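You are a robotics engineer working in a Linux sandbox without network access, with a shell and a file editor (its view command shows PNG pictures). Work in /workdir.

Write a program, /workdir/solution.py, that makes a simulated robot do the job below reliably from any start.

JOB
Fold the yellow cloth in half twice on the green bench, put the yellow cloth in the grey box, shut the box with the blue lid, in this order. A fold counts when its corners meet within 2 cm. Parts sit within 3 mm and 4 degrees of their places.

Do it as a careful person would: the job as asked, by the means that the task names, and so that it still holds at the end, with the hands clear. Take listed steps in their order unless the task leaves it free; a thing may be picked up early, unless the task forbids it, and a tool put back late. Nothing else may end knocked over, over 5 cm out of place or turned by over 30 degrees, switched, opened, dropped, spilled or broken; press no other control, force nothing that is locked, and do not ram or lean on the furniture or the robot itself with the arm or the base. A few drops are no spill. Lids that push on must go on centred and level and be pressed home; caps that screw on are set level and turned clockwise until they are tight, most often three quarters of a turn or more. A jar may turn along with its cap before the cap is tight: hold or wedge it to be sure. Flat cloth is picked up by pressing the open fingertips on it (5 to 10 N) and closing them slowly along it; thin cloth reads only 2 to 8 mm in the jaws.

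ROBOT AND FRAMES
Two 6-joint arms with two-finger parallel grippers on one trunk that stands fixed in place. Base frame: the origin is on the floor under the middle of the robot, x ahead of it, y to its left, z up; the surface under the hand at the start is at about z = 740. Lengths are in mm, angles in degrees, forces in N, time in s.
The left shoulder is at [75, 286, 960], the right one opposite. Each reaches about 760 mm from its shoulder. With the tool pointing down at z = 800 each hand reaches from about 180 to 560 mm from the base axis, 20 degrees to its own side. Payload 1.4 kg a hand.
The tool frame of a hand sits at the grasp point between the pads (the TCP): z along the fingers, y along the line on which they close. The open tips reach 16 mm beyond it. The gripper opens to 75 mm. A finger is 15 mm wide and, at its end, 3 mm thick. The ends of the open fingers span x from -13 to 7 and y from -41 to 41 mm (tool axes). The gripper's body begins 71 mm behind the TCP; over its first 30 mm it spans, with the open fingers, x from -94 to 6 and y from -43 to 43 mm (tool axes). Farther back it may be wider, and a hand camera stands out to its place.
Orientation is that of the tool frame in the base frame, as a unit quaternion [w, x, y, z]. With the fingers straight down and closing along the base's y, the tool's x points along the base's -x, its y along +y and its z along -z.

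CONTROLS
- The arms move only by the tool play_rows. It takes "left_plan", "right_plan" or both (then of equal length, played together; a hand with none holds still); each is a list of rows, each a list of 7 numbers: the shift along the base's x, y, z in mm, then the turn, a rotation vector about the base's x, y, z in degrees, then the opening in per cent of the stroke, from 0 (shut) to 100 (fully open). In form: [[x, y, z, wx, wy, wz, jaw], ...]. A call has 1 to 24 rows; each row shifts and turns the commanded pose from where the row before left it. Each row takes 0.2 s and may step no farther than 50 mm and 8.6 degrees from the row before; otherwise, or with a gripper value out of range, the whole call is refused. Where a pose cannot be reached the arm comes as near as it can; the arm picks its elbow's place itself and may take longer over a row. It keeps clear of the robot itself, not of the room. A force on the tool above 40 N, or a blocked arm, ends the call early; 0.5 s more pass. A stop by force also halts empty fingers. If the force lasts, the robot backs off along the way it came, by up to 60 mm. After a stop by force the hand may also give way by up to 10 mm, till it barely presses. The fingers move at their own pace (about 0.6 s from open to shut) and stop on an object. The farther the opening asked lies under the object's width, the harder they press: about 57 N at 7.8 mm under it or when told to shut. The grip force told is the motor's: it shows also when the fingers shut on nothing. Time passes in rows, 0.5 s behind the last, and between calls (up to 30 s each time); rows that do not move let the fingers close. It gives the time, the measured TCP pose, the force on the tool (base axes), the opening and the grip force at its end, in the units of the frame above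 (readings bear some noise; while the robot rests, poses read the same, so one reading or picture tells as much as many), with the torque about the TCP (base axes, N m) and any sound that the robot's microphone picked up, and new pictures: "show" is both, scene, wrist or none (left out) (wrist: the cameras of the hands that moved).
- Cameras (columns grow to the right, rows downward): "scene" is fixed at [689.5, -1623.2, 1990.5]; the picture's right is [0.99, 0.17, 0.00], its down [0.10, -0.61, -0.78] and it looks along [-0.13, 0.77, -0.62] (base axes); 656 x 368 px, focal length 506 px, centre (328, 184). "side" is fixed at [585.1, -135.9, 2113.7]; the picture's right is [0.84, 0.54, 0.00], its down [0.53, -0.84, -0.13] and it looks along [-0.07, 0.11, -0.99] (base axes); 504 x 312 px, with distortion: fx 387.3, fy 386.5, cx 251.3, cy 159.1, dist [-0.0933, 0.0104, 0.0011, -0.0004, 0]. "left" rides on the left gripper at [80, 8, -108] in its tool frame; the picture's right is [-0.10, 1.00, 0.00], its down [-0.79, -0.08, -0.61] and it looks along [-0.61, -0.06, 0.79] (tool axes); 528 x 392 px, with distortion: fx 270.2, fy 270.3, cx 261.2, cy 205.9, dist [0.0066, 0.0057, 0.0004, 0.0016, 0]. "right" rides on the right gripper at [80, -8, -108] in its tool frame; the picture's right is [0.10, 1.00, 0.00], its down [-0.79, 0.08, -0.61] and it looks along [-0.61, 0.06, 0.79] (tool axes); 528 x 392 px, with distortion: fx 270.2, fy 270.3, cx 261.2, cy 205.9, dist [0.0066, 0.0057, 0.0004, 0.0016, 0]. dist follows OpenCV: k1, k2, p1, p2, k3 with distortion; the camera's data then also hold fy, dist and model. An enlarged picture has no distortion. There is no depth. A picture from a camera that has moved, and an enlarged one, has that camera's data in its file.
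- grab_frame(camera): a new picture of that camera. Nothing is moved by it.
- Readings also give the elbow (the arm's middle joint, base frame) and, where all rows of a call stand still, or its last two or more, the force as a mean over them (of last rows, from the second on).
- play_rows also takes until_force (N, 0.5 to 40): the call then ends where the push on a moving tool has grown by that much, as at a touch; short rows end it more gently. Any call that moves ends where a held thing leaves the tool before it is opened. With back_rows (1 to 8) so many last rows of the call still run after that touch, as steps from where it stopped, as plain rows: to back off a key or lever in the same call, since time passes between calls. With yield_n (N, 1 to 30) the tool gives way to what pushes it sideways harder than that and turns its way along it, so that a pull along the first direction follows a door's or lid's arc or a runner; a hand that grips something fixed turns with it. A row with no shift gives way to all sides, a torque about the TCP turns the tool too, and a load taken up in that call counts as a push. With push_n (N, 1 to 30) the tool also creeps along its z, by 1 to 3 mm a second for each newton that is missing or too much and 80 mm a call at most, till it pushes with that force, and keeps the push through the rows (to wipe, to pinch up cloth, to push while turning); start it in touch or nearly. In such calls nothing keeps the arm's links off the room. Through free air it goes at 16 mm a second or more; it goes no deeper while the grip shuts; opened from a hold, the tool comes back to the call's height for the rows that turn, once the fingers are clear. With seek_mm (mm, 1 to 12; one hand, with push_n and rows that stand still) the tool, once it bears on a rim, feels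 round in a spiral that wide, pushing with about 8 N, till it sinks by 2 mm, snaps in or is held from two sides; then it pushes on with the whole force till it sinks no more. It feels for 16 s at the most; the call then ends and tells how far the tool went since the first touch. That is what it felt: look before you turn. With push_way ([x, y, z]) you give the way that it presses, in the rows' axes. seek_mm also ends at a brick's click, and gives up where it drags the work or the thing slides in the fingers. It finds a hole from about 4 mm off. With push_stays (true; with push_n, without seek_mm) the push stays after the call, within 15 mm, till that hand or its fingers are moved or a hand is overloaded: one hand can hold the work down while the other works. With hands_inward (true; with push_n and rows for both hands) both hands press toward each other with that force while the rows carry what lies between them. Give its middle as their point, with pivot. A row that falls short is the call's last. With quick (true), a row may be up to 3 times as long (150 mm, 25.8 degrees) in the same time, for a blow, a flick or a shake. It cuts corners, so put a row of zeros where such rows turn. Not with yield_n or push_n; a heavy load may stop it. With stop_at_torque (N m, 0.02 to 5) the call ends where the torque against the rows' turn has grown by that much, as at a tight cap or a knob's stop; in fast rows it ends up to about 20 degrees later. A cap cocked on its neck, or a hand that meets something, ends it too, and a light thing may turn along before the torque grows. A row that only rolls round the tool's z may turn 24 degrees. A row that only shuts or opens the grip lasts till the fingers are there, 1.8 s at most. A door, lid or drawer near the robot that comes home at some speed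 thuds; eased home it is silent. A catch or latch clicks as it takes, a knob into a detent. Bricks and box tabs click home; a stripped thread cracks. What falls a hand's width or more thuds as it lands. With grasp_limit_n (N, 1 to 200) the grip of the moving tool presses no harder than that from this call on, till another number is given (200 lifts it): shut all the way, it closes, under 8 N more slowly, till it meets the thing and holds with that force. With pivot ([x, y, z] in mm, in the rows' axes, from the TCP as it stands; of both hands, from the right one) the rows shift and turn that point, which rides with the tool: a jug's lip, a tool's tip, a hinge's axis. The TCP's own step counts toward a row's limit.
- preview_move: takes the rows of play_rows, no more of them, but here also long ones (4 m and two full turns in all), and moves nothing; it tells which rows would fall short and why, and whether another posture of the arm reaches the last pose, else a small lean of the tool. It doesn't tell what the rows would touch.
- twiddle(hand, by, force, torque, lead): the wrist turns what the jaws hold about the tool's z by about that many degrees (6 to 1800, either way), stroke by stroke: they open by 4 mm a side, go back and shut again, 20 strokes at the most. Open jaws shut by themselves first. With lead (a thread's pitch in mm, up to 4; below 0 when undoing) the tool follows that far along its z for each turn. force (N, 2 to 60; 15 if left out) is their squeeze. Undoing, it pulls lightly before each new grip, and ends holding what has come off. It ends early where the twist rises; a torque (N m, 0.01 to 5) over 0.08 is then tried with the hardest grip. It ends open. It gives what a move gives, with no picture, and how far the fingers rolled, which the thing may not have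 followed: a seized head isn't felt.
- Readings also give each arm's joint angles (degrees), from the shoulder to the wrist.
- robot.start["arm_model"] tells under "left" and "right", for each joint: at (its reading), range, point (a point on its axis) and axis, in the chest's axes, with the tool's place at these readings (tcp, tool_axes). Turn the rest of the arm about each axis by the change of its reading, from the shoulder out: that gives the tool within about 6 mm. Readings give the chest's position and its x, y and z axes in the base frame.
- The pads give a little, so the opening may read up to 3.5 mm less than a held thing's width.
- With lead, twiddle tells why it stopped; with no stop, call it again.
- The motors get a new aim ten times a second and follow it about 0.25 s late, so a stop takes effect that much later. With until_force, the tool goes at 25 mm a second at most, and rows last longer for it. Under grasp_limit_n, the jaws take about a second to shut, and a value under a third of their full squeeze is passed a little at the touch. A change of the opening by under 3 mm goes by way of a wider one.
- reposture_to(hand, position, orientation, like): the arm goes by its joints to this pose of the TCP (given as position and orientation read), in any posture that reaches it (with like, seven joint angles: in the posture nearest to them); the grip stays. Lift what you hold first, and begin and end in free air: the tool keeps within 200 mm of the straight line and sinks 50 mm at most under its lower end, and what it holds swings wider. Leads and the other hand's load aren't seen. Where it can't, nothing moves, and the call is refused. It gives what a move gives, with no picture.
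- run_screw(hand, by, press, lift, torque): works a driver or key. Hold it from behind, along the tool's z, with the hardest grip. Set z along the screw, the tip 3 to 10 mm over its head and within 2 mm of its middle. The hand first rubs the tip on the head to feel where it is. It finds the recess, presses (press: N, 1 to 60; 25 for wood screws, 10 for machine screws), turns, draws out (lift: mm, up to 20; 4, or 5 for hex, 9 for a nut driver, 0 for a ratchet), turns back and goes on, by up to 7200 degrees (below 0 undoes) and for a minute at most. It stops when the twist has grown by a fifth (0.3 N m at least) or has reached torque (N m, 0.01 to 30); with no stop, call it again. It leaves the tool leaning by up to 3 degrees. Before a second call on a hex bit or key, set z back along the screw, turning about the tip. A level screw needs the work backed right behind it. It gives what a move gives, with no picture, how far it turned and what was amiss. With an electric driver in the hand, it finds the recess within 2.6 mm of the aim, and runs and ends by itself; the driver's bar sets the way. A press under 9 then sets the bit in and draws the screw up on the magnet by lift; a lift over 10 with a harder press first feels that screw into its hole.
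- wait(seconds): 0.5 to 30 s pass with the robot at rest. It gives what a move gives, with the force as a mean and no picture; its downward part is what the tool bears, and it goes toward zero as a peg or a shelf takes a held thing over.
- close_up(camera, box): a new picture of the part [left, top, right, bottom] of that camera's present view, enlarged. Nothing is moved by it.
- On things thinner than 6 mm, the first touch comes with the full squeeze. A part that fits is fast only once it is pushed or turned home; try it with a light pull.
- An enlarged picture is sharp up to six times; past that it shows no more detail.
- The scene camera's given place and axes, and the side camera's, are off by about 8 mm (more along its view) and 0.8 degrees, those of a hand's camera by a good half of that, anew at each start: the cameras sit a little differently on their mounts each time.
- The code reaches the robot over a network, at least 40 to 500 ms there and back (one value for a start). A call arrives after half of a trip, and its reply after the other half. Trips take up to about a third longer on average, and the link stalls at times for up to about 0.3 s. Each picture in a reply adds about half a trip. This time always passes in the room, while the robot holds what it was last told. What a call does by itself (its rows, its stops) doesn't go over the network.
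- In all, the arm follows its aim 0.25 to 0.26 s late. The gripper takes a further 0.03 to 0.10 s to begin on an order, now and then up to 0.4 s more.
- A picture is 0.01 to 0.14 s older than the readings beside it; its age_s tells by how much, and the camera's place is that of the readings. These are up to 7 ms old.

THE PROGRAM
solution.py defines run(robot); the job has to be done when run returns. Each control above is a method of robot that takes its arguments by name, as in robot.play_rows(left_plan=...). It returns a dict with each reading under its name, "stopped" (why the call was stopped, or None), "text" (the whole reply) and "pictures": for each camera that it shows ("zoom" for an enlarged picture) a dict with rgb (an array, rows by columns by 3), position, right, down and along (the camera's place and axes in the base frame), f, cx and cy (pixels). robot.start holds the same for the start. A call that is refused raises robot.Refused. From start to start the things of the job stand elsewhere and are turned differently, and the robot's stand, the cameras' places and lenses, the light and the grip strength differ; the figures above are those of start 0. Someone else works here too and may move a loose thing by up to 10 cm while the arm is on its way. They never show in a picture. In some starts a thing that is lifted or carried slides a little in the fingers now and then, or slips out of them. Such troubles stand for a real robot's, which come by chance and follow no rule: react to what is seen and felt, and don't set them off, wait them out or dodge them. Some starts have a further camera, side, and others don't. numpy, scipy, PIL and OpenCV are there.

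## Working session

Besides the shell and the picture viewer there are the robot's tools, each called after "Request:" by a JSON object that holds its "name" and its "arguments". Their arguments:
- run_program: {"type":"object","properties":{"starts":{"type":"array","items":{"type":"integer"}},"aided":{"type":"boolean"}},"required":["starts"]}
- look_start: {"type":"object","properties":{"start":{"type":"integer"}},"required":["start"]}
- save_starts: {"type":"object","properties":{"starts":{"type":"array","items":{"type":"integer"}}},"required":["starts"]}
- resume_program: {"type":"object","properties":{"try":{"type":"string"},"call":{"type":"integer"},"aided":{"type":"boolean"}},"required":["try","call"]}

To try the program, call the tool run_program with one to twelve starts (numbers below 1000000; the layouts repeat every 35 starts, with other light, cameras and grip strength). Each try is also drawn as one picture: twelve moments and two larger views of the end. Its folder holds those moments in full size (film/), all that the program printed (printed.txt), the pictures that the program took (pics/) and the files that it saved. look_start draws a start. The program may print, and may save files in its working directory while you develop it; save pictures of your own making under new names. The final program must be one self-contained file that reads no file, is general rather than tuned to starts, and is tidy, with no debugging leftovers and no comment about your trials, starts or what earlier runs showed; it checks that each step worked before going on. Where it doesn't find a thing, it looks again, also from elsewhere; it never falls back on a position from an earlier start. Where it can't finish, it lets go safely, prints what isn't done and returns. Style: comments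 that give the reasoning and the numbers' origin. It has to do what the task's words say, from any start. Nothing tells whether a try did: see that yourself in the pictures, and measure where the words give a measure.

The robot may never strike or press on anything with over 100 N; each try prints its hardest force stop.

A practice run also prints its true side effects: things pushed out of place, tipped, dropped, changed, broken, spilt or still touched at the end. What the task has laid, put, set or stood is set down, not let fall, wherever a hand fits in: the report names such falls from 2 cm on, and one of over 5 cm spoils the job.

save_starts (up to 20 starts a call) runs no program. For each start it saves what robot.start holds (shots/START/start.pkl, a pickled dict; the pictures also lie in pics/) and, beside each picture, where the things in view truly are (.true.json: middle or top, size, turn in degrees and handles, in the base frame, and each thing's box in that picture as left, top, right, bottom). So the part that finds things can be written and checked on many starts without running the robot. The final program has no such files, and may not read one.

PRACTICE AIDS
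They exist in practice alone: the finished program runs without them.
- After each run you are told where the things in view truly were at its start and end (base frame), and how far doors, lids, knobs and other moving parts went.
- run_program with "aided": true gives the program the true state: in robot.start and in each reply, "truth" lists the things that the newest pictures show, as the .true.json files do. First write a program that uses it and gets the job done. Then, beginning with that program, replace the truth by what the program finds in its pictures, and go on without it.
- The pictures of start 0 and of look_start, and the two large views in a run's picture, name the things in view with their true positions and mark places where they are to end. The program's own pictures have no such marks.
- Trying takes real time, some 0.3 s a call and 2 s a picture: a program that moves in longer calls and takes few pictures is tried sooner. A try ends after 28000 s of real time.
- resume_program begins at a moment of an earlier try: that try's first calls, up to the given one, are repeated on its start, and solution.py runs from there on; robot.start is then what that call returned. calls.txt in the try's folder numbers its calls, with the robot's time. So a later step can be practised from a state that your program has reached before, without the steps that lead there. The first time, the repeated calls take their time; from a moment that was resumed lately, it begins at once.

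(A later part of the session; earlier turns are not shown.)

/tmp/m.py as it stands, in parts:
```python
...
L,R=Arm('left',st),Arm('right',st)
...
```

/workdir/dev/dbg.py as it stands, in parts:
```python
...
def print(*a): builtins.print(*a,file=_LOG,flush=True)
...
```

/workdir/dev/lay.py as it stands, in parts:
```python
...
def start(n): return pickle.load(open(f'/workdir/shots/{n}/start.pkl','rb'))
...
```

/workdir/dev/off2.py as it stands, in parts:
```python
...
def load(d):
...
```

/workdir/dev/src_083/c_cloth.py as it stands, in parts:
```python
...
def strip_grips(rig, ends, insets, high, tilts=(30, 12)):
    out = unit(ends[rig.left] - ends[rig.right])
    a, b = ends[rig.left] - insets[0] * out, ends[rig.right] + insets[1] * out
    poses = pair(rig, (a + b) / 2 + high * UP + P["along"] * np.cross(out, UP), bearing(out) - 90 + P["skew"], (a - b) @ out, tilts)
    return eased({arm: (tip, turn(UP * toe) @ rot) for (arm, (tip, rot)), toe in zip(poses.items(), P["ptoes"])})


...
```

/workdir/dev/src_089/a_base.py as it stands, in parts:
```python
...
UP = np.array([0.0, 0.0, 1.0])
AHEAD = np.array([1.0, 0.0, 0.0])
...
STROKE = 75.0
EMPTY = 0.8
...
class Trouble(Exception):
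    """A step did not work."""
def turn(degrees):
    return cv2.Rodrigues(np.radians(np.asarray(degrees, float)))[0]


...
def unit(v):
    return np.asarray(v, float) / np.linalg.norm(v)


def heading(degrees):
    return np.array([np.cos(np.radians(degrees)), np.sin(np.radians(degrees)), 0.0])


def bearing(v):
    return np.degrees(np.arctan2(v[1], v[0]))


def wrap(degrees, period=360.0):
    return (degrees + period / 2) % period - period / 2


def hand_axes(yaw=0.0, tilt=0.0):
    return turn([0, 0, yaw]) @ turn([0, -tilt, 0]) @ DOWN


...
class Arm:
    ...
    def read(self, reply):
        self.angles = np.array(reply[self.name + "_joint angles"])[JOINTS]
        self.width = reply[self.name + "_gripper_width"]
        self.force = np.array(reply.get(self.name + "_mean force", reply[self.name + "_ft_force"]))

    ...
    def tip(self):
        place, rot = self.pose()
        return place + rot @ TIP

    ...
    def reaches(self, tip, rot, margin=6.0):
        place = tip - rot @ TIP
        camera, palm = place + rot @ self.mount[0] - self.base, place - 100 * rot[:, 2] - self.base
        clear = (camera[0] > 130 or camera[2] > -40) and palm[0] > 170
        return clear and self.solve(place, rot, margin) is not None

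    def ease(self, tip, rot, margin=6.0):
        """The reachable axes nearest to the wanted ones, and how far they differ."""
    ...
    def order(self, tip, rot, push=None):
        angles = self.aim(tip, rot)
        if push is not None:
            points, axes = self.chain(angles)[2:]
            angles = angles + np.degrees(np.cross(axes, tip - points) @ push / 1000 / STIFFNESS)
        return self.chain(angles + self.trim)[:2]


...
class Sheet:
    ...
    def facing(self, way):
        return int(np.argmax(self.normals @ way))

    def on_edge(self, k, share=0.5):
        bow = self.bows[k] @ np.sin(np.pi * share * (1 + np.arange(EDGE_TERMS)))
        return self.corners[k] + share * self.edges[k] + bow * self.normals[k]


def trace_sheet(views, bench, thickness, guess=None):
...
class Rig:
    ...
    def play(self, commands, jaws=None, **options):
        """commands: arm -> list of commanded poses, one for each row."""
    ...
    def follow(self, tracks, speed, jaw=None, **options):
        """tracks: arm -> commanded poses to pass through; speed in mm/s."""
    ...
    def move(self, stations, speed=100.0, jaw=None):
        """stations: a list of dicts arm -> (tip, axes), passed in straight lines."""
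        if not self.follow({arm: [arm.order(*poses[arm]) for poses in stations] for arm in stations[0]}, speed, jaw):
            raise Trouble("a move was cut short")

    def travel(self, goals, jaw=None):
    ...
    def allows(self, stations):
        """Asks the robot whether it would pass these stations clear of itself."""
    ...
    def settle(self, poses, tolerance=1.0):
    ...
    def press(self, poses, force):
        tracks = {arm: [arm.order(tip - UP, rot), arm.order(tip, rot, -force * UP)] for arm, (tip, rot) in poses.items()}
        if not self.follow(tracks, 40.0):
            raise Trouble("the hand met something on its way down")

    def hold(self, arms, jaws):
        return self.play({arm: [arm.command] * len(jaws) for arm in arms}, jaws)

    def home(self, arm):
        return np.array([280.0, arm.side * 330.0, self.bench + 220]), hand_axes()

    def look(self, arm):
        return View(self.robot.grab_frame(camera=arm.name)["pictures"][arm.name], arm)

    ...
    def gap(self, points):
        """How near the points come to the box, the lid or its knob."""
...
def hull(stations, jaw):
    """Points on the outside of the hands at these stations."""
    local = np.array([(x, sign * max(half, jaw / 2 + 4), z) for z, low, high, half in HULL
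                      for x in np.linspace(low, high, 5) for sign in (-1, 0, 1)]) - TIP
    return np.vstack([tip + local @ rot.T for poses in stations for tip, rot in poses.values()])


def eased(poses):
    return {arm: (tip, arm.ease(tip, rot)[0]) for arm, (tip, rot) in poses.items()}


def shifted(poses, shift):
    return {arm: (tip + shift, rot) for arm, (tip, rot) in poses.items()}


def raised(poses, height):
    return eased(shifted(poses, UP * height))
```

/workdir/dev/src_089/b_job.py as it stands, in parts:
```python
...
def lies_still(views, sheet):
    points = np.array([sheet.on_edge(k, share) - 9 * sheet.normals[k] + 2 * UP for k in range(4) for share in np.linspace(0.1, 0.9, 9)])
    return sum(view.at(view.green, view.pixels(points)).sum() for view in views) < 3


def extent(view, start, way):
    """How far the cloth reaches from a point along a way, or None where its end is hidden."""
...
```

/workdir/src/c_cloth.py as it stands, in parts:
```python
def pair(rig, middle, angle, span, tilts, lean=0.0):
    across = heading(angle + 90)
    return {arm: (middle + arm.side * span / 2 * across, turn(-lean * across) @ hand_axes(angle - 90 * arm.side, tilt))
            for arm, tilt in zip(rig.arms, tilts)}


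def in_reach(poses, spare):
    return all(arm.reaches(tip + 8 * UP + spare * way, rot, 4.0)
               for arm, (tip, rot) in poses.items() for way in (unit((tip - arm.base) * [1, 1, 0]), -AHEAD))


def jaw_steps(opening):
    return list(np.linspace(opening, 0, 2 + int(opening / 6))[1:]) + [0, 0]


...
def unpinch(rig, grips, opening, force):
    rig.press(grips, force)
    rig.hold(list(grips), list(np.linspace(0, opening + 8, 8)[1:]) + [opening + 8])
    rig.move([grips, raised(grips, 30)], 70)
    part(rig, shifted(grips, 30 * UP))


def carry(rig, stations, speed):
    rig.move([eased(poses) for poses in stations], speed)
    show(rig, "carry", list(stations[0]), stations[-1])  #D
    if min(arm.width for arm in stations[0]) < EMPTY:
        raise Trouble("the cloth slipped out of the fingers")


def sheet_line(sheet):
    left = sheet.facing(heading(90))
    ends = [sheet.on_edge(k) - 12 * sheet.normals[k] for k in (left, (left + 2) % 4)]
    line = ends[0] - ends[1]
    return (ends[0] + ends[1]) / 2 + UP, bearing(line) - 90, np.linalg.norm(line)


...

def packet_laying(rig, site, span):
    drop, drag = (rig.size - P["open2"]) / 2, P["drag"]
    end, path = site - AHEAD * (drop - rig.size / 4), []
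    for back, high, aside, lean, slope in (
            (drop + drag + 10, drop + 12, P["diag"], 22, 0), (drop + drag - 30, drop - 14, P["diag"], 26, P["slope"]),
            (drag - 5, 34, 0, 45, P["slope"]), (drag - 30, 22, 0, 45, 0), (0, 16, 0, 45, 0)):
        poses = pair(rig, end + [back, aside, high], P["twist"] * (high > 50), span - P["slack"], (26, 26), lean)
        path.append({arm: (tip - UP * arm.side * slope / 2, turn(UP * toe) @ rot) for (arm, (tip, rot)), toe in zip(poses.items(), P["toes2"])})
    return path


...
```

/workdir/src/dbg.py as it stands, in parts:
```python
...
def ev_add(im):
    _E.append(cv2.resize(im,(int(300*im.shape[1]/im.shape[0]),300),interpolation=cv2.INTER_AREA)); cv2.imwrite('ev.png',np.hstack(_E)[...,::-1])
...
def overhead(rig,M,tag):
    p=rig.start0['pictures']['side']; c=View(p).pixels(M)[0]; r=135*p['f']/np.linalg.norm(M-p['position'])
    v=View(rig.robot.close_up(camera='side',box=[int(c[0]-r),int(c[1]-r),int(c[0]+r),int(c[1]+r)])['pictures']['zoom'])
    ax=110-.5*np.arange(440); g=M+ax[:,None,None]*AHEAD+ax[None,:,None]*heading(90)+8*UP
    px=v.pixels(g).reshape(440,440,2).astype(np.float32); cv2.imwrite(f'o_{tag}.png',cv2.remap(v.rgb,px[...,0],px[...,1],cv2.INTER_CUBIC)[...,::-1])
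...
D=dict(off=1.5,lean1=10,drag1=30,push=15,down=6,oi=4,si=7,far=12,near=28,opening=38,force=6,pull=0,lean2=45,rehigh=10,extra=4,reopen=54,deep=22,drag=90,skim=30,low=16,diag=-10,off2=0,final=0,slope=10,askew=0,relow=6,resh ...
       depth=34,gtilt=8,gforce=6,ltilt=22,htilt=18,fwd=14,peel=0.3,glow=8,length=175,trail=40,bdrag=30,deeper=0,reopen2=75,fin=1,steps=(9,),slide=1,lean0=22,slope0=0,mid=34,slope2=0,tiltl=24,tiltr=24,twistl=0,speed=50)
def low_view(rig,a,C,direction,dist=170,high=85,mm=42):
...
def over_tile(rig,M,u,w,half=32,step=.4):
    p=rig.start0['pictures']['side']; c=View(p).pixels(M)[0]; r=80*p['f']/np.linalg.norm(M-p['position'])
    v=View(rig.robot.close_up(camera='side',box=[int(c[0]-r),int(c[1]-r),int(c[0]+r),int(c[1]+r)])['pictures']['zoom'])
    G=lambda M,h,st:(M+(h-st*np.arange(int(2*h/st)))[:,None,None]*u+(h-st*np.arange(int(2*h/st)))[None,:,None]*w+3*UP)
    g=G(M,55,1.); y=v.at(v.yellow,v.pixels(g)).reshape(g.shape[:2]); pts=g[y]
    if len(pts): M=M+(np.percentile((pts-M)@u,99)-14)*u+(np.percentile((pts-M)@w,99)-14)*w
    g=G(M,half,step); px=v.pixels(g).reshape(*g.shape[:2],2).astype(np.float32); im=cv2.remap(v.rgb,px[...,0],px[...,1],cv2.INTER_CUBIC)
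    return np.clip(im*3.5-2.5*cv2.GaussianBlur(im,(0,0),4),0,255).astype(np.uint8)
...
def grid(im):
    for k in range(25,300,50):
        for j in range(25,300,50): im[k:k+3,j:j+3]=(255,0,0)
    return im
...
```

```bash
cd /workdir && cat dev/t_bow.py dev/t_shape.py; cat > dev/t_far.py <<'E'
import pickle,types,sys
exec(open('/workdir/src/a_base.py').read()); exec(open('/workdir/src/b_job.py').read())
def note(*a): pass
st=pickle.load(open('/workdir/shots/0/start.pkl','rb'))
rig=Rig(types.SimpleNamespace(start=st)); L,R=rig.arms
print(L.limits.tolist(),L.lengths,L.base)
for name,arm,xs in (('left far',L,range(500,760,15)),('right near',R,range(180,440,20))):
  for yaw in (-10,0,10):
    print(name,'yaw',yaw,'   y=',list(range(-160,161,40)))
    for x in xs:
        row=[]
        for y in range(-160,161,40):
            ok=[t for t in range(-30,51,5) if all(arm.reaches(np.array([x,y,z*1.]),hand_axes(yaw,t),4.0) for z in (741,760))]
            row.append('%3d:%-3d'%(ok[0],ok[-1]) if ok else '   .   ')
        print(' ',x,' '.join(row))
E
python3 dev/t_far.py
```

```text
exec(open('/workdir/dev/off2.py').read().split("if __name__")[0])
from multiprocessing import Pool
def one(d):
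    arms,views,T=load(d); S=views[:10]; sheet,ok=calibrate(arms,S,find_cloth(S,740),740.)
    k0=sheet.facing(AHEAD); out=[]
    for k in range(4):
        k=(k+k0)%4; out.append([sheet.bows[k]@np.sin(np.pi*t*(1+np.arange(5))) for t in(.125,.25,.375,.5,.625,.75,.875)])
    V=views[16:18]
    for v in V: v.place,v.axes=v.arm.camera(v.angles)
    s=trace_sheet(V,sheet.middle[2],10.); k=s.facing(heading(135))
    ang=[wrap(bearing(s.edges[(k+j)%4])-bearing(s.edges[k])-90*j) for j in range(4)]
    b=[[s.bows[(k+j)%4]@np.sin(np.pi*t*(1+np.arange(5))) for t in(.25,.5,.75)] for j in (0,2)]
    return d,np.round(out).astype(int).tolist(),np.round(s.lengths[(k+np.arange(4))%4]),np.round(ang,1),np.round(b).astype(int).tolist()
with Pool(4) as p:
    for r in p.map(one,sorted(glob.glob('runs/080_*'))): print(*r)
exec(open('/workdir/dev/off2.py').read().split("if __name__")[0])
from multiprocessing import Pool
def one(d):
    arms,views,T=load(d); S=views[:10]; sheet,ok=calibrate(arms,S,find_cloth(S,740),740.)
    k0=sheet.facing(AHEAD); X=unit(sheet.normals[k0]-sheet.normals[k0-2]); Y=np.cross(UP,X)
    pts=[sheet.on_edge((k+k0)%4,t)-sheet.middle for k in range(4) for t in np.arange(8)/8]
    return np.array(pts)@np.c_[X,Y]
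np.set_printoptions(precision=1,suppress=True,linewidth=200)
with Pool(4) as p: R=np.array(p.map(one,sorted(glob.glob('runs/087_*'))))
print(np.c_[R.mean(0),R.std(0)])
[[-148.0, 173.0], [-88.0, 118.0], [2.0, 175.0], [-88.0, 88.0], [2.0, 178.0], [-118.0, 118.0]] (np.float64(263.9938433123218), np.float64(252.26781403896933), np.float64(74.03123341959827)) [ 60.2 299.9 919.1]
left far yaw -10    y= [-160, -120, -80, -40, 0, 40, 80, 120, 160]
  500  45:50   35:50   25:50   20:50   15:50   10:50    5:50    0:50    0:50 
  515  45:50   35:50   30:50   20:50   15:50   10:50    5:50    5:50    0:50 
  530  50:50   40:50   30:50   25:50   20:50   15:50   10:50    5:50    5:50 
  545  50:50   40:50   35:50   30:50   25:50   20:50   15:50   10:50    5:50 
  560    .     45:50   40:50   30:50   25:50   20:50   15:50   15:50   10:50 
  575    .     50:50   40:50   35:50   30:50   25:50   20:50   15:50   15:50 
  590    .     50:50   45:50   35:50   30:50   25:50   25:50   20:50   15:50 
  605    .       .     45:50   40:50   35:50   30:50   25:50   25:50   20:50 
  620    .       .     50:50   45:50   40:50   35:50   30:50   25:50   25:50 
  635    .       .       .     45:50   40:50   35:50   30:50   30:50   25:50 
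  650    .       .       .     50:50   45:50   40:50   35:50   30:50   30:50 
  665    .       .       .       .     50:50   45:50   40:50   35:50   35:50 
  680    .       .       .       .     50:50   45:50   40:50   40:50   35:50 
  695    .       .       .       .       .     50:50   45:50   40:50   40:50 
  710    .       .       .       .       .       .     50:50   45:50   45:50 
  725    .       .       .       .       .       .       .     50:50   45:50 
  740    .       .       .       .       .       .       .       .     50:50 
  755    .       .       .       .       .       .       .       .       .   
left far yaw 0    y= [-160, -120, -80, -40, 0, 40, 80, 120, 160]
  500  50:50   35:50   30:50   20:50   15:50   10:50    5:50    0:50   -5:50 
  515  50:50   40:50   30:50   25:50   15:50   10:50    5:50    5:50    0:50 
  530    .     45:50   35:50   25:50   20:50   15:50   10:50    5:50    5:50 
  545    .     45:50   40:50   30:50   25:50   20:50   15:50   10:50    5:50 
  560    .     50:50   40:50   35:50   25:50   20:50   15:50   15:50   10:50 
  575    .       .     45:50   35:50   30:50   25:50   20:50   15:50   15:50 
  590    .       .     45:50   40:50   35:50   30:50   25:50   20:50   15:50 
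  605    .       .     50:50   45:50   35:50   30:50   25:50   25:50   20:50 
  620    .       .       .     45:50   40:50   35:50   30:50   25:50   25:50 
  635    .       .       .     50:50   45:50   40:50   35:50   30:50   25:50 
  650    .       .       .       .     45:50   40:50   35:50   35:50   30:50 
  665    .       .       .       .     50:50   45:50   40:50   35:50   35:50 
  680    .       .       .       .       .     50:50   45:50   40:50   35:50 
  695    .       .       .       .       .     50:50   45:50   45:50   40:50 
  710    .       .       .       .       .       .     50:50   45:50   45:50 
  725    .       .       .       .       .       .       .     50:50   50:50 
  740    .       .       .       .       .       .       .       .     50:50 
  755    .       .       .       .       .       .       .       .       .   
left far yaw 10    y= [-160, -120, -80, -40, 0, 40, 80, 120, 160]
  500    .     45:50   30:50   20:50   15:50   10:50    5:50    0:50   -5:50 
  515    .     50:50   35:50   25:50   20:50   10:50    5:50    5:50    0:50 
  530    .     50:50   40:50   30:50   20:50   15:50   10:50    5:50    5:50 
  545    .       .     45:50   35:50   25:50   20:50   15:50   10:50    5:50 
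  560    .       .     45:50   35:50   30:50   20:50   15:50   15:50   10:50 
  575    .       .     50:50   40:50   30:50   25:50   20:50   15:50   15:50 
  590    .       .       .     45:50   35:50   30:50   25:50   20:50   15:50 
  605    .       .       .     50:50   40:50   35:50   30:50   25:50   20:50 
  620    .       .       .     50:50   45:50   35:50   30:50   30:50   25:50 
  635    .       .       .       .     45:50   40:50   35:50   30:50   30:50 
  650    .       .       .       .     50:50   45:50   40:50   35:50   30:50 
  665    .       .       .       .       .     50:50   45:50   40:50   35:50 
  680    .       .       .       .       .     50:50   45:50   40:50   40:50 
  695    .       .       .       .       .       .     50:50   45:50   40:50 
  710    .       .       .       .       .       .       .     50:50   45:50 
  725    .       .       .       .       .       .       .       .     50:50 
  740    .       .       .       .       .       .       .       .       .   
  755    .       .       .       .       .       .       .       .       .   
right near yaw -10    y= [-160, -120, -80, -40, 0, 40, 80, 120, 160]
  180 -30:-25 -30:-25 -30:-25 -30:-25 -30:-25 -30:-25 -30:-25 -30:-25 -30:-25
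  200 -30:-15 -30:-15 -30:-15 -30:-15 -30:-15 -30:-15 -30:-15 -30:-15 -30:-15
  220 -30:-15 -30:-15 -30:-15 -30:-15 -30:-15 -30:-15 -30:-15 -30:-15 -25:-15
  240 -30:-15 -30:-15 -30:-15 -30:-15 -30:-15 -30:-15 -30:-15 -30:-15 -15:-15
  260 -30:-5  -30:-5  -30:-5  -30:-5  -30:-5  -30:-5  -30:-5  -25:-5  -10:-5 
  280 -30:5   -30:5   -30:5   -30:5   -30:5   -30:5   -30:5   -20:5     0:5  
  300 -30:15  -30:15  -30:15  -30:15  -30:15  -30:15  -25:15  -10:15    5:15 
  320 -30:30  -30:30  -30:30  -30:30  -30:30  -25:30  -20:30   -5:30   10:30 
  340 -30:50  -30:50  -30:50  -30:50  -25:50  -20:50  -15:50    0:50   20:50 
  360 -30:50  -30:50  -30:50  -25:50  -20:50  -15:50   -5:50    5:50   25:50 
  380 -30:50  -25:50  -25:50  -20:50  -15:50  -10:50    0:50   10:50   30:50 
  400 -25:50  -25:50  -20:50  -15:50  -10:50   -5:50    5:50   20:50   35:50 
  420 -20:50  -20:50  -15:50  -15:50   -5:50    0:50   10:50   25:50   40:50 
right near yaw 0    y= [-160, -120, -80, -40, 0, 40, 80, 120, 160]
  180 -30:-25 -30:-25 -30:-25 -30:-25 -30:-25 -30:-25 -30:-25 -30:-25    .   
  200 -30:-15 -30:-15 -30:-15 -30:-15 -30:-15 -30:-15 -30:-15 -30:-15 -15:-15
  220 -30:-15 -30:-15 -30:-15 -30:-15 -30:-15 -30:-15 -30:-15 -25:-15    .   
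  240 -30:-15 -30:-15 -30:-15 -30:-15 -30:-15 -30:-15 -30:-15 -20:-15    .   
  260 -30:-5  -30:-5  -30:-5  -30:-5  -30:-5  -30:-5  -25:-5  -15:-5     .   
  280 -30:5   -30:5   -30:5   -30:5   -30:5   -30:5   -20:5   -10:5     5:5  
  300 -30:15  -30:15  -30:15  -30:15  -30:15  -25:15  -15:15   -5:15   10:15 
  320 -30:30  -30:30  -30:30  -30:30  -25:30  -20:30  -10:30    0:30   10:30 
  340 -30:50  -30:50  -30:50  -25:50  -20:50  -15:50   -5:50    5:50   15:50 
  360 -30:50  -30:50  -25:50  -20:50  -15:50  -10:50   -5:50   10:50   20:50 
  380 -25:50  -25:50  -20:50  -20:50  -15:50   -5:50    0:50   10:50   25:50 
  400 -25:50  -20:50  -20:50  -15:50  -10:50    0:50    5:50   15:50   30:50 
  420 -20:50  -15:50  -15:50  -10:50   -5:50    5:50   10:50   20:50   35:50 
right near yaw 10    y= [-160, -120, -80, -40, 0, 40, 80, 120, 160]
  180 -30:-25 -30:-25 -30:-25 -30:-25 -30:-25 -30:-25 -30:-25 -25:-25    .   
  200 -30:-15 -30:-15 -30:-15 -30:-15 -30:-15 -30:-15 -30:-15 -20:-15    .   
  220 -30:-15 -30:-15 -30:-15 -30:-15 -30:-15 -30:-15 -25:-15 -15:-15    .   
  240 -30:-15 -30:-15 -30:-15 -30:-15 -30:-15 -30:-15 -25:-15 -15:-15    .   
  260 -30:-5  -30:-5  -30:-5  -30:-5  -30:-5  -25:-5  -20:-5  -10:-5     .   
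  280 -30:5   -30:5   -30:5   -30:5   -30:5   -20:5   -15:5    -5:5     5:5  
  300 -30:15  -30:15  -30:15  -30:15  -25:15  -20:15  -10:15    0:15   10:15 
  320 -30:35  -30:35  -30:35  -25:35  -20:35  -15:35  -10:35    0:35   15:35 
  340 -30:50  -30:50  -25:50  -20:50  -20:50  -10:50   -5:50    5:50   15:50 
  360 -30:50  -25:50  -25:50  -20:50  -15:50  -10:50    0:50   10:50   20:50 
  380 -25:50  -20:50  -20:50  -15:50  -10:50   -5:50    5:50   15:50   25:50 
  400 -20:50  -20:50  -15:50  -10:50   -5:50    0:50   10:50   15:50   25:50 
  420 -20:50  -15:50  -10:50  -10:50   -5:50    5:50   10:50   20:50   30:50 
```

```bash
cd /workdir && cp -r src dev/src_090 && diff src/c_cloth.py dev/src_089/c_cloth.py; diff src/a_base.py dev/src_089/a_base.py; diff src/b_job.py dev/src_089/b_job.py; diff src/d_lid.py dev/src_089/d_lid.py; cat dev/e39.py
```

```text
69c69
<     way, across, drop, drag = -heading(angle), heading(angle + 90), (rig.size - 38) / 2, P["drag1"]
---
>     way, across, drop, drag = heading(angle), heading(angle + 90), (rig.size - 38) / 2, P["drag1"]
74c74
<         poses = pair(rig, end - back * way + high * UP + aside * across, angle, span, (10, 10), lean)
---
>         poses = pair(rig, end - back * way + high * UP + aside * across, angle, span, (10, 10), -lean)
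81,82c81,82
<     for angle in (-40, -45, -50):
<         way, across = -heading(angle), heading(angle + 90)
---
>     for angle in P["m"] * np.array([-40, -45, -50]):
>         way, across = heading(angle), heading(angle + 90)
88c88
<                 grips = pair(rig, site + UP, angle + 90, size / 2 - 15, (P["near"], P["far"]))
---
>                 grips = pair(rig, site + UP, angle + 90 * P["m"], size / 2 - 15, (P["near"], P["far"])[::P["m"]])
99c99
<         path = [eased(poses) for poses in path + [shifted(path[-1], -30 * heading(angle) - 10 * UP)]]
---
>         path = [eased(poses) for poses in path + [shifted(path[-1], 30 * heading(angle) - 10 * UP)]]
151,152c151
<     path = relays1(rig, site, final, span, path)  #D
<     way, jaws = -heading(final), [5, 10, 16, 24, 30]
---
>     way, jaws = heading(final), [5, 10, 16, 24, 30]
165c164
<         poses = pair(rig, end + [back, aside, high], P["twist"] * (high > 50), span - P["slack"], (26, 26), lean)
---
>         poses = pair(rig, end + [back, P["m"] * aside, high], P["twist"] * (high > 50), span - P["slack"], (24, 24), lean)
184,187c183,186
< def strip_ends(strip):
<     """The middles of the strip's spine (left hand) and of its open edge (right hand), and the way to the left."""
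<     near = strip.facing(heading(135))
<     across = unit(strip.normals[near] - strip.normals[near - 2])
---
> def strip_ends(rig, strip):
>     """The middles of the strip's open edge (left hand) and of its spine (right hand), and the way between them."""
>     near = strip.facing(heading(135 * P["m"]))
>     out = unit(strip.normals[near] - strip.normals[near - 2])
189c188
<     return [centre + across * ((strip.on_edge(k % 4) - centre) @ across) for k in (near, near + 2)], across
---
>     return {arm: centre + out * ((strip.on_edge(k % 4) - centre) @ out) for arm, k in zip(rig.arms[::P["m"]], (near, near + 2))}, out
192,195c191,195
< def strip_grips(rig, ends, insets, high, tilts=None):
<     across = unit(ends[0] - ends[1])
<     a, b = ends[0] - insets[0] * across, ends[1] + insets[1] * across
<     return eased(pair(rig, (a + b) / 2 + high * UP + P["along"] * np.cross(across, UP), bearing(across) - 90 + P["skew"], (a - b) @ across, tilts or (P["near"], P["far"])))
---
> def strip_grips(rig, ends, insets, high, tilts=(30, 12)):
>     edge, spine = ends.values()
>     out, m = unit(edge - spine), P["m"]
>     a, b = edge - insets[0] * out, spine + insets[1] * out
>     return eased(pair(rig, (a + b) / 2 + high * UP + P["along"] * np.cross(m * out, UP), bearing(m * out) - 90 + m * P["skew"], (a - b) @ out, tilts[::m]))
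198,200c198,200
< def pinch_strip(rig, ends, across):
<     left, right = rig.arms
<     near = strip_grips(rig, ends, (-4, -6), 26)
---
> def pinch_strip(rig, ends, out):
>     left, right = ends
>     near = strip_grips(rig, ends, (-6, -4), 26)
203,205c203,204
<     for k, arm in enumerate(rig.arms):
<         inward = -arm.side * across
<         shift = edge_shift(rig.look(arm), ends[k], inward, 40, 1)
---
>     for arm, inward in zip(ends, (-out, out)):
>         shift = edge_shift(rig.look(arm), ends[arm], inward, 40, 1)
209,210c208,210
<         ends[k] = ends[k] + shift * inward
<     grips = strip_grips(rig, ends, (P["si"], P["i"]), 1)
---
>         ends[arm] = ends[arm] + shift * inward
>     insets = P["i"], P["si"]
>     grips = strip_grips(rig, ends, insets, 1)
213,220c213,214
<     rig.press({right: grips[right]}, P["f"])
<     rig.press({left: grips[left]}, P["force"])
<     rig.hold([left], jaw_steps(STROKE))
<     left.trim = np.zeros(6)
<     span = np.linalg.norm(grips[left][0] - grips[right][0])
<     slack = span - math.sqrt(span ** 2 - (STROKE / 2) ** 2 - P["h"] ** 2)
<     rig.move([{left: strip_grips(rig, ends, (P["si"] + inward, P["i"]), high, (P["near"] + more, P["far"]))[left]}
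<               for inward, high, more in ((3, 1, 2), (slack, P["h"], 6))], 40)
---
>     rig.press({left: grips[left]}, P["f"])
>     rig.press({right: grips[right]}, P["force"])
222d215
<     tz(rig, right, right.tip(), 50); note("span", span, np.linalg.norm(ends[0] - ends[1]))  #D
224c217,225
<     flaps = [length for length in reaches_from(rig, right, 20 * across, np.cross(across, UP)) if length is not None]
---
>     span = np.linalg.norm(grips[left][0] - grips[right][0])
>     slack = span - math.sqrt(span ** 2 - (STROKE / 2) ** 2 - P["h"] ** 2)
>     rig.move([{right: strip_grips(rig, ends, (0, P["si"] + inward), high, (30, tilt))[right]}
>               for inward, high, tilt in ((3, 1, 14), (slack, P["h"], 24))], 40)
>     tz(rig, left, ends[left] + 8 * UP, 50)  #D
>     rig.hold([left], jaw_steps(STROKE))
>     tz(rig, left, left.tip() + 15 * out, 50); note("yaws", [round(wrap(bearing(grips[a][1][:, 1]) - bearing(out) - 90, 180), 1) for a in rig.arms], round(bearing(out)))  #D
>     left.trim = np.zeros(6)
>     flaps = [length for length in reaches_from(rig, left, -30 * out, np.cross(P["m"] * out, UP)) if length is not None]
226c227
<     if not (2.6 < right.width < 14 and 2.1 < left.width < 14 and max(flaps, default=0) < rig.size / 2 - P["short"]):
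---
>     if not (2.6 < left.width < 14 and 2.1 < right.width < 14 and max(flaps, default=0) < rig.size / 2 - 21):
229c230
<     rig.move([{right: grips[right]}], 40)
---
>     rig.move([{left: grips[left]}], 40)
236c237
<     ends, across = strip_ends(strip)
---
>     ends, out = strip_ends(rig, strip)
239,240c240,241
<     a, b = (tip for tip, _ in pinch_strip(rig, ends, across).values())
<     middle, angle, span = (a + b) / 2, bearing(across) - 90, np.linalg.norm(a - b)
---
>     a, b = (tip for tip, _ in pinch_strip(rig, ends, out).values())
>     middle, angle, span = (a + b) / 2, bearing(P["m"] * out) - 90, np.linalg.norm(a - b)
244c245
<     carry(rig, [pair(rig, middle + high * UP, angle, span, tilts) for high, tilts in ((30, (32, 22)), (60, (26, 26)), (100, (26, 26)), (top, (26, 26)))], 70)
---
>     carry(rig, [pair(rig, middle + high * UP, angle, span, tilts) for high, tilts in ((30, (30, 22)[::P["m"]]), (60, (24, 24)), (100, (24, 24)), (top, (24, 24)))], 70)
246c247
<     carry(rig, [pair(rig, start + t * (over - start) + 25 * math.sin(math.pi * t) ** 0.5 * UP, (1 - t) * angle, span, (26, 26), t * 22)
---
>     carry(rig, [pair(rig, start + t * (over - start) + 25 * math.sin(math.pi * t) ** 0.5 * UP, (1 - t) * angle, span, (24, 24), t * 22)
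249a251
>     path = relays(rig, site, span, path)  #D
285c287
<     k = int(np.argmax((packet.corners - packet.middle) @ heading(-45)))
---
>     k = int(np.argmax((packet.corners - packet.middle) @ heading(45 * P["m"])))
def let_go(rig): raise Done
D.update(diag=0,along=0,low=0,axis=25,extra=0,bias=1,roll=1,least=18,drag=70,gforce=6)
def tz(*a,**k): pass
def ev_corner(rig,s):
    C=max(s.corners,key=lambda p:p@[1,1,0])-[10,10,0]
    rig.travel({b:rig.home(b) for b in rig.arms})
    im=over_tile(rig,C,AHEAD,heading(90),30,.2)
    for k in range(25,300,50):
        for j in range(25,300,50): im[k:k+3,j:j+3]=(255,0,0)
    ev_add(im)
def side_look(rig,C,way,mm=45):
    a=rig.left
    for yaw,tilt,d,h in [(way-90-k,t,d,h) for k in (35,25,15,0) for t in (40,30,20) for d,h in((95,30),(115,30),(115,50))]:
        g={a:(C*[1,1,0]+UP*(rig.bench+h)-d*heading(yaw),hand_axes(yaw,tilt))}
        if a.reaches(*g[a],4) and rig.allows([raised(g,40),g]): break
    else: note('no side view'); return
    note('side',yaw-way,tilt,d,h)
    rig.travel(raised(g,40),75); rig.move([g],80); rig.hold([a],[75]); cz(rig,a,C,mm); _E[-1]=_E[-1][::-1,::-1]; rig.move([raised(g,60)],80); rig.travel({a:rig.home(a)})

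D.update(w0=46,shove=22,tforce=4,side=3,troll=4,tway=12,ta=10,chord=69,axis=45)
def corner_outline(rig,corner,way,back):
    arm=rig.right
    above = {arm: (corner - back + 35 * UP, hand_axes(way, 8))}
    rig.move([raised(above, 25)], 100, STROKE) if np.linalg.norm(arm.tip()-corner)<100 else rig.travel({**raised(above, 35), rig.left: rig.home(rig.left)}, STROKE)
    rig.move([eased(above)], 70)
    rig.settle(eased(above), 2)
    view=rig.look(arm)
    seen = view.on_level(view.cloth_border(1), corner[2] + 3)
    return seen[np.linalg.norm(seen-corner, axis=1) < 80]-3*UP
def even_up(rig, packet):
    arm = rig.right
    k = int(np.argmax((packet.corners - packet.middle) @ heading(45)))
    way = bearing(packet.normals[k] + packet.normals[k - 1]) - 45 + P['tway']
    left=heading(way+90)
    seen=corner_outline(rig,packet.corners[k],way,25*heading(way)+15*left)
    reach=seen@heading(way+55); top=seen[reach>np.percentile(reach,99)].mean(0)
    w0=P['w0']; pin=top-P['ta']*heading(way)-(w0-3)*left+1.5*UP
    rot=arm.ease(pin+w0/2*left,turn(-P['troll']*heading(way))@hand_axes(way,8))[0]
    at=lambda jaw:{arm:(pin+jaw/2*left,rot)}
    rig.move([shifted(at(w0),20*UP),shifted(at(w0),9*UP)],60,w0); rig.settle(shifted(at(w0),9*UP))
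    rig.press(at(w0),P['tforce'])
    jaws=list(np.linspace(w0,w0-3-P['shove'],8)[1:]); jaws+=jaws[-1:]*2
    rig.play({arm:[arm.order(*at(j)[arm],-P['tforce']*UP-P['side']*left) for j in jaws]},jaws)
    got=lambda:(top-arm.tip())@left-arm.width/2
    note('tent',top-packet.corners[k],'pushed',got(),'w',arm.width,'z',arm.tip()[2]-rig.bench)
    P['ez']=1; ez(rig,arm)
    arm.trim=np.zeros(6); here={arm:(arm.tip(),rot)}
    rig.move([shifted(here,6*UP),raised(here,40)],40)
    return top-P['shove']*left, way-P['tway']+45
def find_grip(rig, corner, way):
    way+=P['axis']-45
    seen=corner_outline(rig,corner,way,25*heading(way))-corner
    along,cross=seen@heading(way),seen@heading(way+90)
    tip=np.percentile(along,99.5)
    depth=max([d for d in range(5,50) if np.ptp(cross[along>tip-d-3])<P['chord']],default=5)
    band=cross[along>tip-depth-3]
    note('corner',way,tip,depth,band.min(),band.max())
    return corner+(tip-depth)*heading(way)+(band.min()+band.max())/2*heading(way+90), way
def gather(rig, grip, way):
    arm = rig.right
    grips = eased({arm: (grip, hand_axes(way, 8))})
    rig.move([shifted(grips, 35 * UP), shifted(grips, 9 * UP)], 60, STROKE)
    rig.settle(shifted(grips, 9 * UP))
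    rig.press(grips, P['gforce'])
    rig.hold([arm],list(np.linspace(STROKE, 0, 20)[1:]) + [0, 0])
    note('gather',arm.width)
    arm.trim = np.zeros(6)
    rig.move([grips], 60)
    return grips
def top_view(rig,C):
    a=rig.right
    rig.travel({a:viewpoint(a,C,220,30,-18,18)},75); rig.robot.wait(seconds=10)
    ev_add(rect(rig,a,C,AHEAD,heading(90),37.5,.25,5))
def stow(rig):
    a=rig.right; packet=inspect(rig); C,way=even_up(rig,packet)
    top_view(rig,C-10*heading(45)); rig.travel({a:rig.home(a)}); low_view(rig,rig.left,C,-110,150,75,32)
    grip,way=find_grip(rig,C,way)
    grips=gather(rig,grip,way)
    rig.move([eased(shifted(grips,60*UP-18*heading(45)))],60); side_look(rig,grip+45*UP,45); note('gather lifted',a.width)
    grips=eased(shifted(grips,4*UP+10*heading(45))); rig.move([shifted(grips,12*UP-8*heading(45)),grips],50)
    rig.hold([a], [8, 14, 20, 26, 26]); rig.move([raised(grips, 40), raised(grips, 80)], 60)
    C=grips[a][0]*[1,1,0]+UP*rig.bench+22*heading(way)
    top_view(rig,C-5*heading(45)); rig.travel({a:rig.home(a)})
    low_view(rig,rig.left,C,-110,150,75,32)
    raise Done
```

```bash
cd /workdir && python3 - <<'E'
import re
s=open('dev/src_089/c_cloth.py').read()
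a=s.index('def sheet_line'); b=s.index('def packet_laying')
new='''def in_line(rig, middle, angle, span, tilts, lean=0.0):
    """Both hands turned alike on a line, the left one ahead of the right one."""
    line = heading(angle)
    return {arm: (middle + arm.side * span / 2 * line, turn(lean * line) @ hand_axes(angle, tilt)) for arm, tilt in zip(rig.arms, tilts)}


def sheet_line(sheet):
    far = sheet.facing(AHEAD)
    ends = [sheet.on_edge(k) - 12 * sheet.normals[k] for k in (far, (far + 2) % 4)]
    line = ends[0] - ends[1]
    return (ends[0] + ends[1]) / 2 + UP, bearing(line), np.linalg.norm(line)


def sheet_tilts(rig, middle, angle, span, spare):
    tilts = [next((tilt for tilt in choices if in_reach({arm: in_line(rig, middle, angle, span, (tilt, tilt))[arm]}, spare)), None)
             for arm, choices in zip(rig.arms, (range(15, P["most"] + 1, 3), (15, 10, 5, 0)))]
    return None if None in tilts else np.array(tilts, float)


def draw_near(rig, sheet):
    """Pulls the cloth by its leading edges to where both hands reach the fold line."""
    room, (middle, angle, span) = rig.room(), sheet_line(sheet)
    rim = np.array([sheet.on_edge(k, share) for k in range(4) for share in np.linspace(0, 1, 7)])
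    shifts = [np.array([x, y, 0.0]) for x in range(-200, 90, 10) for y in range(-30, 160, 10)]
    shifts.sort(key=lambda shift: math.hypot(shift[0], 1.5 * shift[1]) + 5 * max(0, 10 - room(rim + shift).min()))
    shift = next((shift for shift in shifts if sheet_tilts(rig, middle + shift, angle, span, 14) is not None), None)
    if shift is None:
        raise Trouble("the cloth cannot be brought within reach")
    note("draw near", shift, room(rim + shift).min())  #D
    inside = np.array([sheet.on_edge(k, share) - 15 * sheet.normals[k] + UP for k in range(4) for share in np.linspace(0.1, 0.9, 17)])
    spots = [inside[np.argmin(np.abs(wrap(bearing((inside - sheet.middle).T) - bearing(shift) - side)))] for side in (-42, 42)]
    spots.sort(key=lambda spot: -spot @ heading(60))
    poses = {arm: (spot, hand_axes(0, 20)) for arm, spot in zip(rig.arms, spots)}
    track = [eased(shifted(poses, t * shift)) for t in np.linspace(0, 1, 6)]
    rig.travel(raised(track[0], 80), 25)
    rig.move([raised(track[0], 7)], 70)
    rig.press(track[0], 5)
    rig.follow({arm: [arm.order(*poses[arm], -5 * UP) for poses in track[1:]] for arm in rig.arms}, 50)
    rig.move([track[-1], raised(track[-1], 80)], 70)
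    rig.places["cloth"] = sheet.middle + shift


def strip_laying(rig, site, angle, span):
    way, across, drop, drag = heading(angle - 90), heading(angle), (rig.size - 38) / 2, P["drag1"]
    end, path = site + way * (drop - rig.size / 4), []
    for back, high, aside, slope, lean in (
            (drop + drag + 10, drop + 15, P["sa"] + P["sb"], P["slope1"], 0), (drop + drag - 5, drop - 8, P["sb"], P["slope1"], 6),
            (drag + 20, 30, 0, 0, 10), (drag, 20, 0, 0, 10), (0, 16, 0, 0, 10)):
        poses = in_line(rig, end - back * way + high * UP + aside * across, angle, span, (15, 10), -lean)
        path.append({arm: (tip - UP * arm.side * slope / 2, turn(UP * toe) @ rot) for (arm, (tip, rot)), toe in zip(poses.items(), P["toes"])})
    return path


def strip_site(rig):
    room, size, sites = rig.room(), rig.size, []
    for angle in (40, 45, 50):
        way, across = heading(angle - 90), heading(angle)
        rim = np.array([a * way + b * across for a in (-size / 4 - P["drag1"], -size / 4, 0, size / 4)
                        for b in np.linspace(-size / 2, size / 2, 9)])
        for x in range(380, 510, 10):
            for y in range(-100, 110, 10):
                site = np.array([x, y, rig.bench])
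                grips = pair(rig, site + UP, angle, size / 2 - 15, (P["near"], P["far"]))
                if rig.gap(hull([grips], STROKE)) > 15 and in_reach(grips, 12):
                    cost = (1.5 * max(0, 12 - room(site + rim[9:]).min()) + 2 * max(0, 12 - rig.gap(site + rim))
                            + 0.5 * abs(angle - 45) + 0.1 * math.hypot(x - 410, y - 10))
                    sites.append((cost, site, angle))
    plans = []
    for cost, site, angle in sorted(sites, key=lambda choice: choice[0])[:60]:
        path = strip_laying(rig, site, angle, size - 16)
        cost += 0.5 * max(arm.ease(*pose)[1] for poses in path[::4] for arm, pose in poses.items())
        plans.append((cost, site, angle, path))
    for cost, site, angle, path in sorted(plans, key=lambda plan: plan[0])[:30]:
        path = [eased(poses) for poses in path + [shifted(path[-1], 30 * heading(angle - 90) - 10 * UP)]]
        if cost < np.inf and rig.gap(hull(path, 30)) > 12 and rig.allows(path):
            note("strip site", cost, site, angle)  #D
            return site, angle
    raise Trouble("there is no room to lay the cloth")


def reaches_from(rig, arm, inward, way):
    start = arm.tip() * [1, 1, 0] + UP * (rig.bench + 2) + inward
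    view = rig.look(arm)
    return [extent(view, start, sign * way) for sign in (-1, 1)]


def fold_sheet(rig, sheet):
    middle, angle, span = sheet_line(sheet)
    tilts, opening = sheet_tilts(rig, middle, angle, span, 2), P["open1"]
    if tilts is None:
        draw_near(rig, sheet)
        return
    note("tilts", middle, angle, tilts)  #D
    rig.travel(raised(in_line(rig, middle, angle, span, tilts), 100), opening)
    site, final = strip_site(rig)
    views = [rig.look(arm) for arm in rig.arms]
    if not lies_still(views, sheet):
        raise Trouble("the cloth has been moved")
    sheet = trace_sheet(views, rig.bench, 1.5, sheet.corners)
    middle, angle, span = sheet_line(sheet)
    grips = in_line(rig, middle, angle, span, tilts)
    grips = {arm: (tip + off * heading(angle + 90), rot) for (arm, (tip, rot)), off in zip(grips.items(), P["offs"])}
    rig.move([raised(grips, 60), shifted(grips, 7 * UP)], 80)
    rig.settle(shifted(grips, 7 * UP))
    if not lies_still([rig.look(arm) for arm in rig.arms], sheet):
        raise Trouble("the cloth has been moved")
    rig.press(grips, 7)
    rig.hold(rig.arms, jaw_steps(opening))
    flaps = [length for arm in rig.arms for length in reaches_from(rig, arm, -14 * arm.side * heading(angle), heading(angle + 90))]
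    note("extent", flaps, [arm.width for arm in rig.arms])  #D
    if not all(EMPTY < arm.width < 10 for arm in rig.arms):
        unpinch(rig, grips, opening, 7)
        raise Trouble("the fingers did not get the cloth")
    for arm in rig.arms:
        arm.trim = np.zeros(6)
    rig.move([grips], 80)
    span += P["taut"]
    path = strip_laying(rig, site, final, span)
    over = np.mean([tip for tip, _ in path[0].values()], axis=0)
    top = over[2] - middle[2]
    carry(rig, [in_line(rig, middle + high * UP, angle, span, tilts) for high in (15, 60, 100, top)], 70)
    start = middle + top * UP
    carry(rig, [in_line(rig, start + t * (over - start) + 35 * math.sin(math.pi * t) ** 0.5 * UP, angle + t * (final - angle),
                        span, tilts + t * ((15, 10) - tilts)) for t in (0.15, 0.5, 0.85)] + [path[0]], 90)
    rig.places["cloth"] = site
    carry(rig, path[1:], 50)
    path = relays1(rig, site, final, span, path)  #D
    way, jaws = heading(final - 90), [5, 10, 16, 24, 30]
    track = [eased(shifted(path[-1], way * jaw / 2)) for jaw in jaws]
    rig.play({arm: [arm.order(*poses[arm]) for poses in track] for arm in rig.arms}, jaws)
    end = shifted(path[-1], way * (15 + P["push"]) - P["down"] * UP)
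    rig.move([eased(end), raised(end, 22), raised(end, 70)], 60)


'''
s=s[:a]+new+s[b:]
s=s.replace('P["m"] * aside','aside').replace('heading(135 * P["m"])','heading(135)').replace('rig.arms[::P["m"]]','rig.arms')
s=s.replace('out, m = unit(edge - spine), P["m"]','out = unit(edge - spine)').replace('np.cross(m * out, UP), bearing(m * out) - 90 + m * P["skew"], (a - b) @ out, tilts[::m])','np.cross(out, UP), bearing(out) - 90 + P["skew"], (a - b) @ out, tilts)')
s=s.replace('P["m"] * out','out').replace('(30, 22)[::P["m"]]','(30, 22)').replace('heading(45 * P["m"])','heading(45)')
assert 'P["m"]' not in s
open('src/c_cloth.py','w').write(s)
E
cat >> src/dbg.py <<'E'

D.update(most=42,taut=8,offs=(0,0),i=20)
def strip_pic(rig,site,angle,tag):
    size=rig.size; w=heading(angle+90); al=heading(angle); M=site+w*size/4
    a=over_tile(rig,M+al*(size/2-10),al,w,30); b=over_tile(rig,M-al*(size/2-10),-al,w,30)
    im=np.vstack([a,b[::-1]]); cv2.putText(im,tag,(2,155),0,.45,(255,255,255),1); _N[0]+=1; cv2.imwrite(f's_{_N[0]:02d}.png',im[...,::-1]); return im
def relays1(rig,site,angle,span,path):
    if not P.get('relays1'): return path
    strip_pic(rig,site,angle,'base'); base=dict(P)
    for tag,v in list(P['relays1'].items())+[('last',{})]:
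        P.update(base); P.update(v); new=strip_laying(rig,site,angle,span)
        up=[in_line(rig,site+x*heading(angle-90)+z*UP,angle,span,(15,10)) for x,z in((20,70),(-30,130),(-70,185))]
        if not rig.allows([eased(p) for p in up+new]): note('SKIP',v); _N[0]+=1; cv2.imwrite(f's_{_N[0]:02d}.png',np.zeros((300,150,3),np.uint8)); continue
        path=new; carry(rig,up+[path[0]],100)
        carry(rig,path[1:],50); strip_pic(rig,site,angle,tag)
    return path
def ev_strip(rig,s):
    rig.travel({b:rig.home(b) for b in rig.arms}); ev_add(strip_pic(rig,s.middle,bearing(s.normals[s.facing(heading(45))]),'free'))
def ev_corner(rig,s):
    a=rig.left; X=AHEAD; Y=heading(90); C=max(s.corners,key=lambda p:p@(X+Y))-10*(X+Y)
    rig.travel({b:rig.home(b) for b in rig.arms})
    overhead(rig,s.middle,'e'); im=cv2.imread('o_e.png')[...,::-1]; ev_add(np.clip(im*3.-2.*cv2.GaussianBlur(im,(0,0),3),0,255).astype(np.uint8))
    ev_add(grid(over_tile(rig,C,X,Y,30,.2)))
    if P.get('low',1): low_view(rig,a,C,-100,140,85,32); rig.travel({a:rig.home(a)})
E
cat > dev/e.py <<'E'
def let_go(rig): raise Done
D.update(only2=1,evs=1)
_tz=tz
def tz(rig,arm,C=None,mm=42,n=[0]):
    n[0]+=1
    if n[0]%2==0: _tz(rig,arm,C,mm)
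E
sed -n '/^def persist/,$p' src/d_lid.py; bash dev/x.sh dev/e.py "{}"
```

```text
def persist(rig, step, rounds):
    """Each round of a step looks first, and says so if it finds its work done; else it acts."""
    for _ in range(rounds):
        try:
            if step(rig):
                return True
        except (Trouble, rig.robot.Refused) as trouble:
            print(f"{step.__name__}: {trouble}")
            note("TROUBLE", step.__name__, trouble)  #D
            let_go(rig)
    return False


def run(robot):
    rig = Rig(robot)
    setup(rig)  #D
    steps = [(fold, 8, "fold the cloth in half twice"), (stow, 6, "put the cloth in the box"), (shut, 10, "shut the box")]
    while steps and persist(rig, *steps[0][:2]):
        steps.pop(0)
    rig.travel({arm: rig.home(arm) for arm in rig.arms})
    print("Not done: " + "; ".join(step[2] for step in steps) if steps else "Done.")
    note("END", len(steps))  #D
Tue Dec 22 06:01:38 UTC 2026
```

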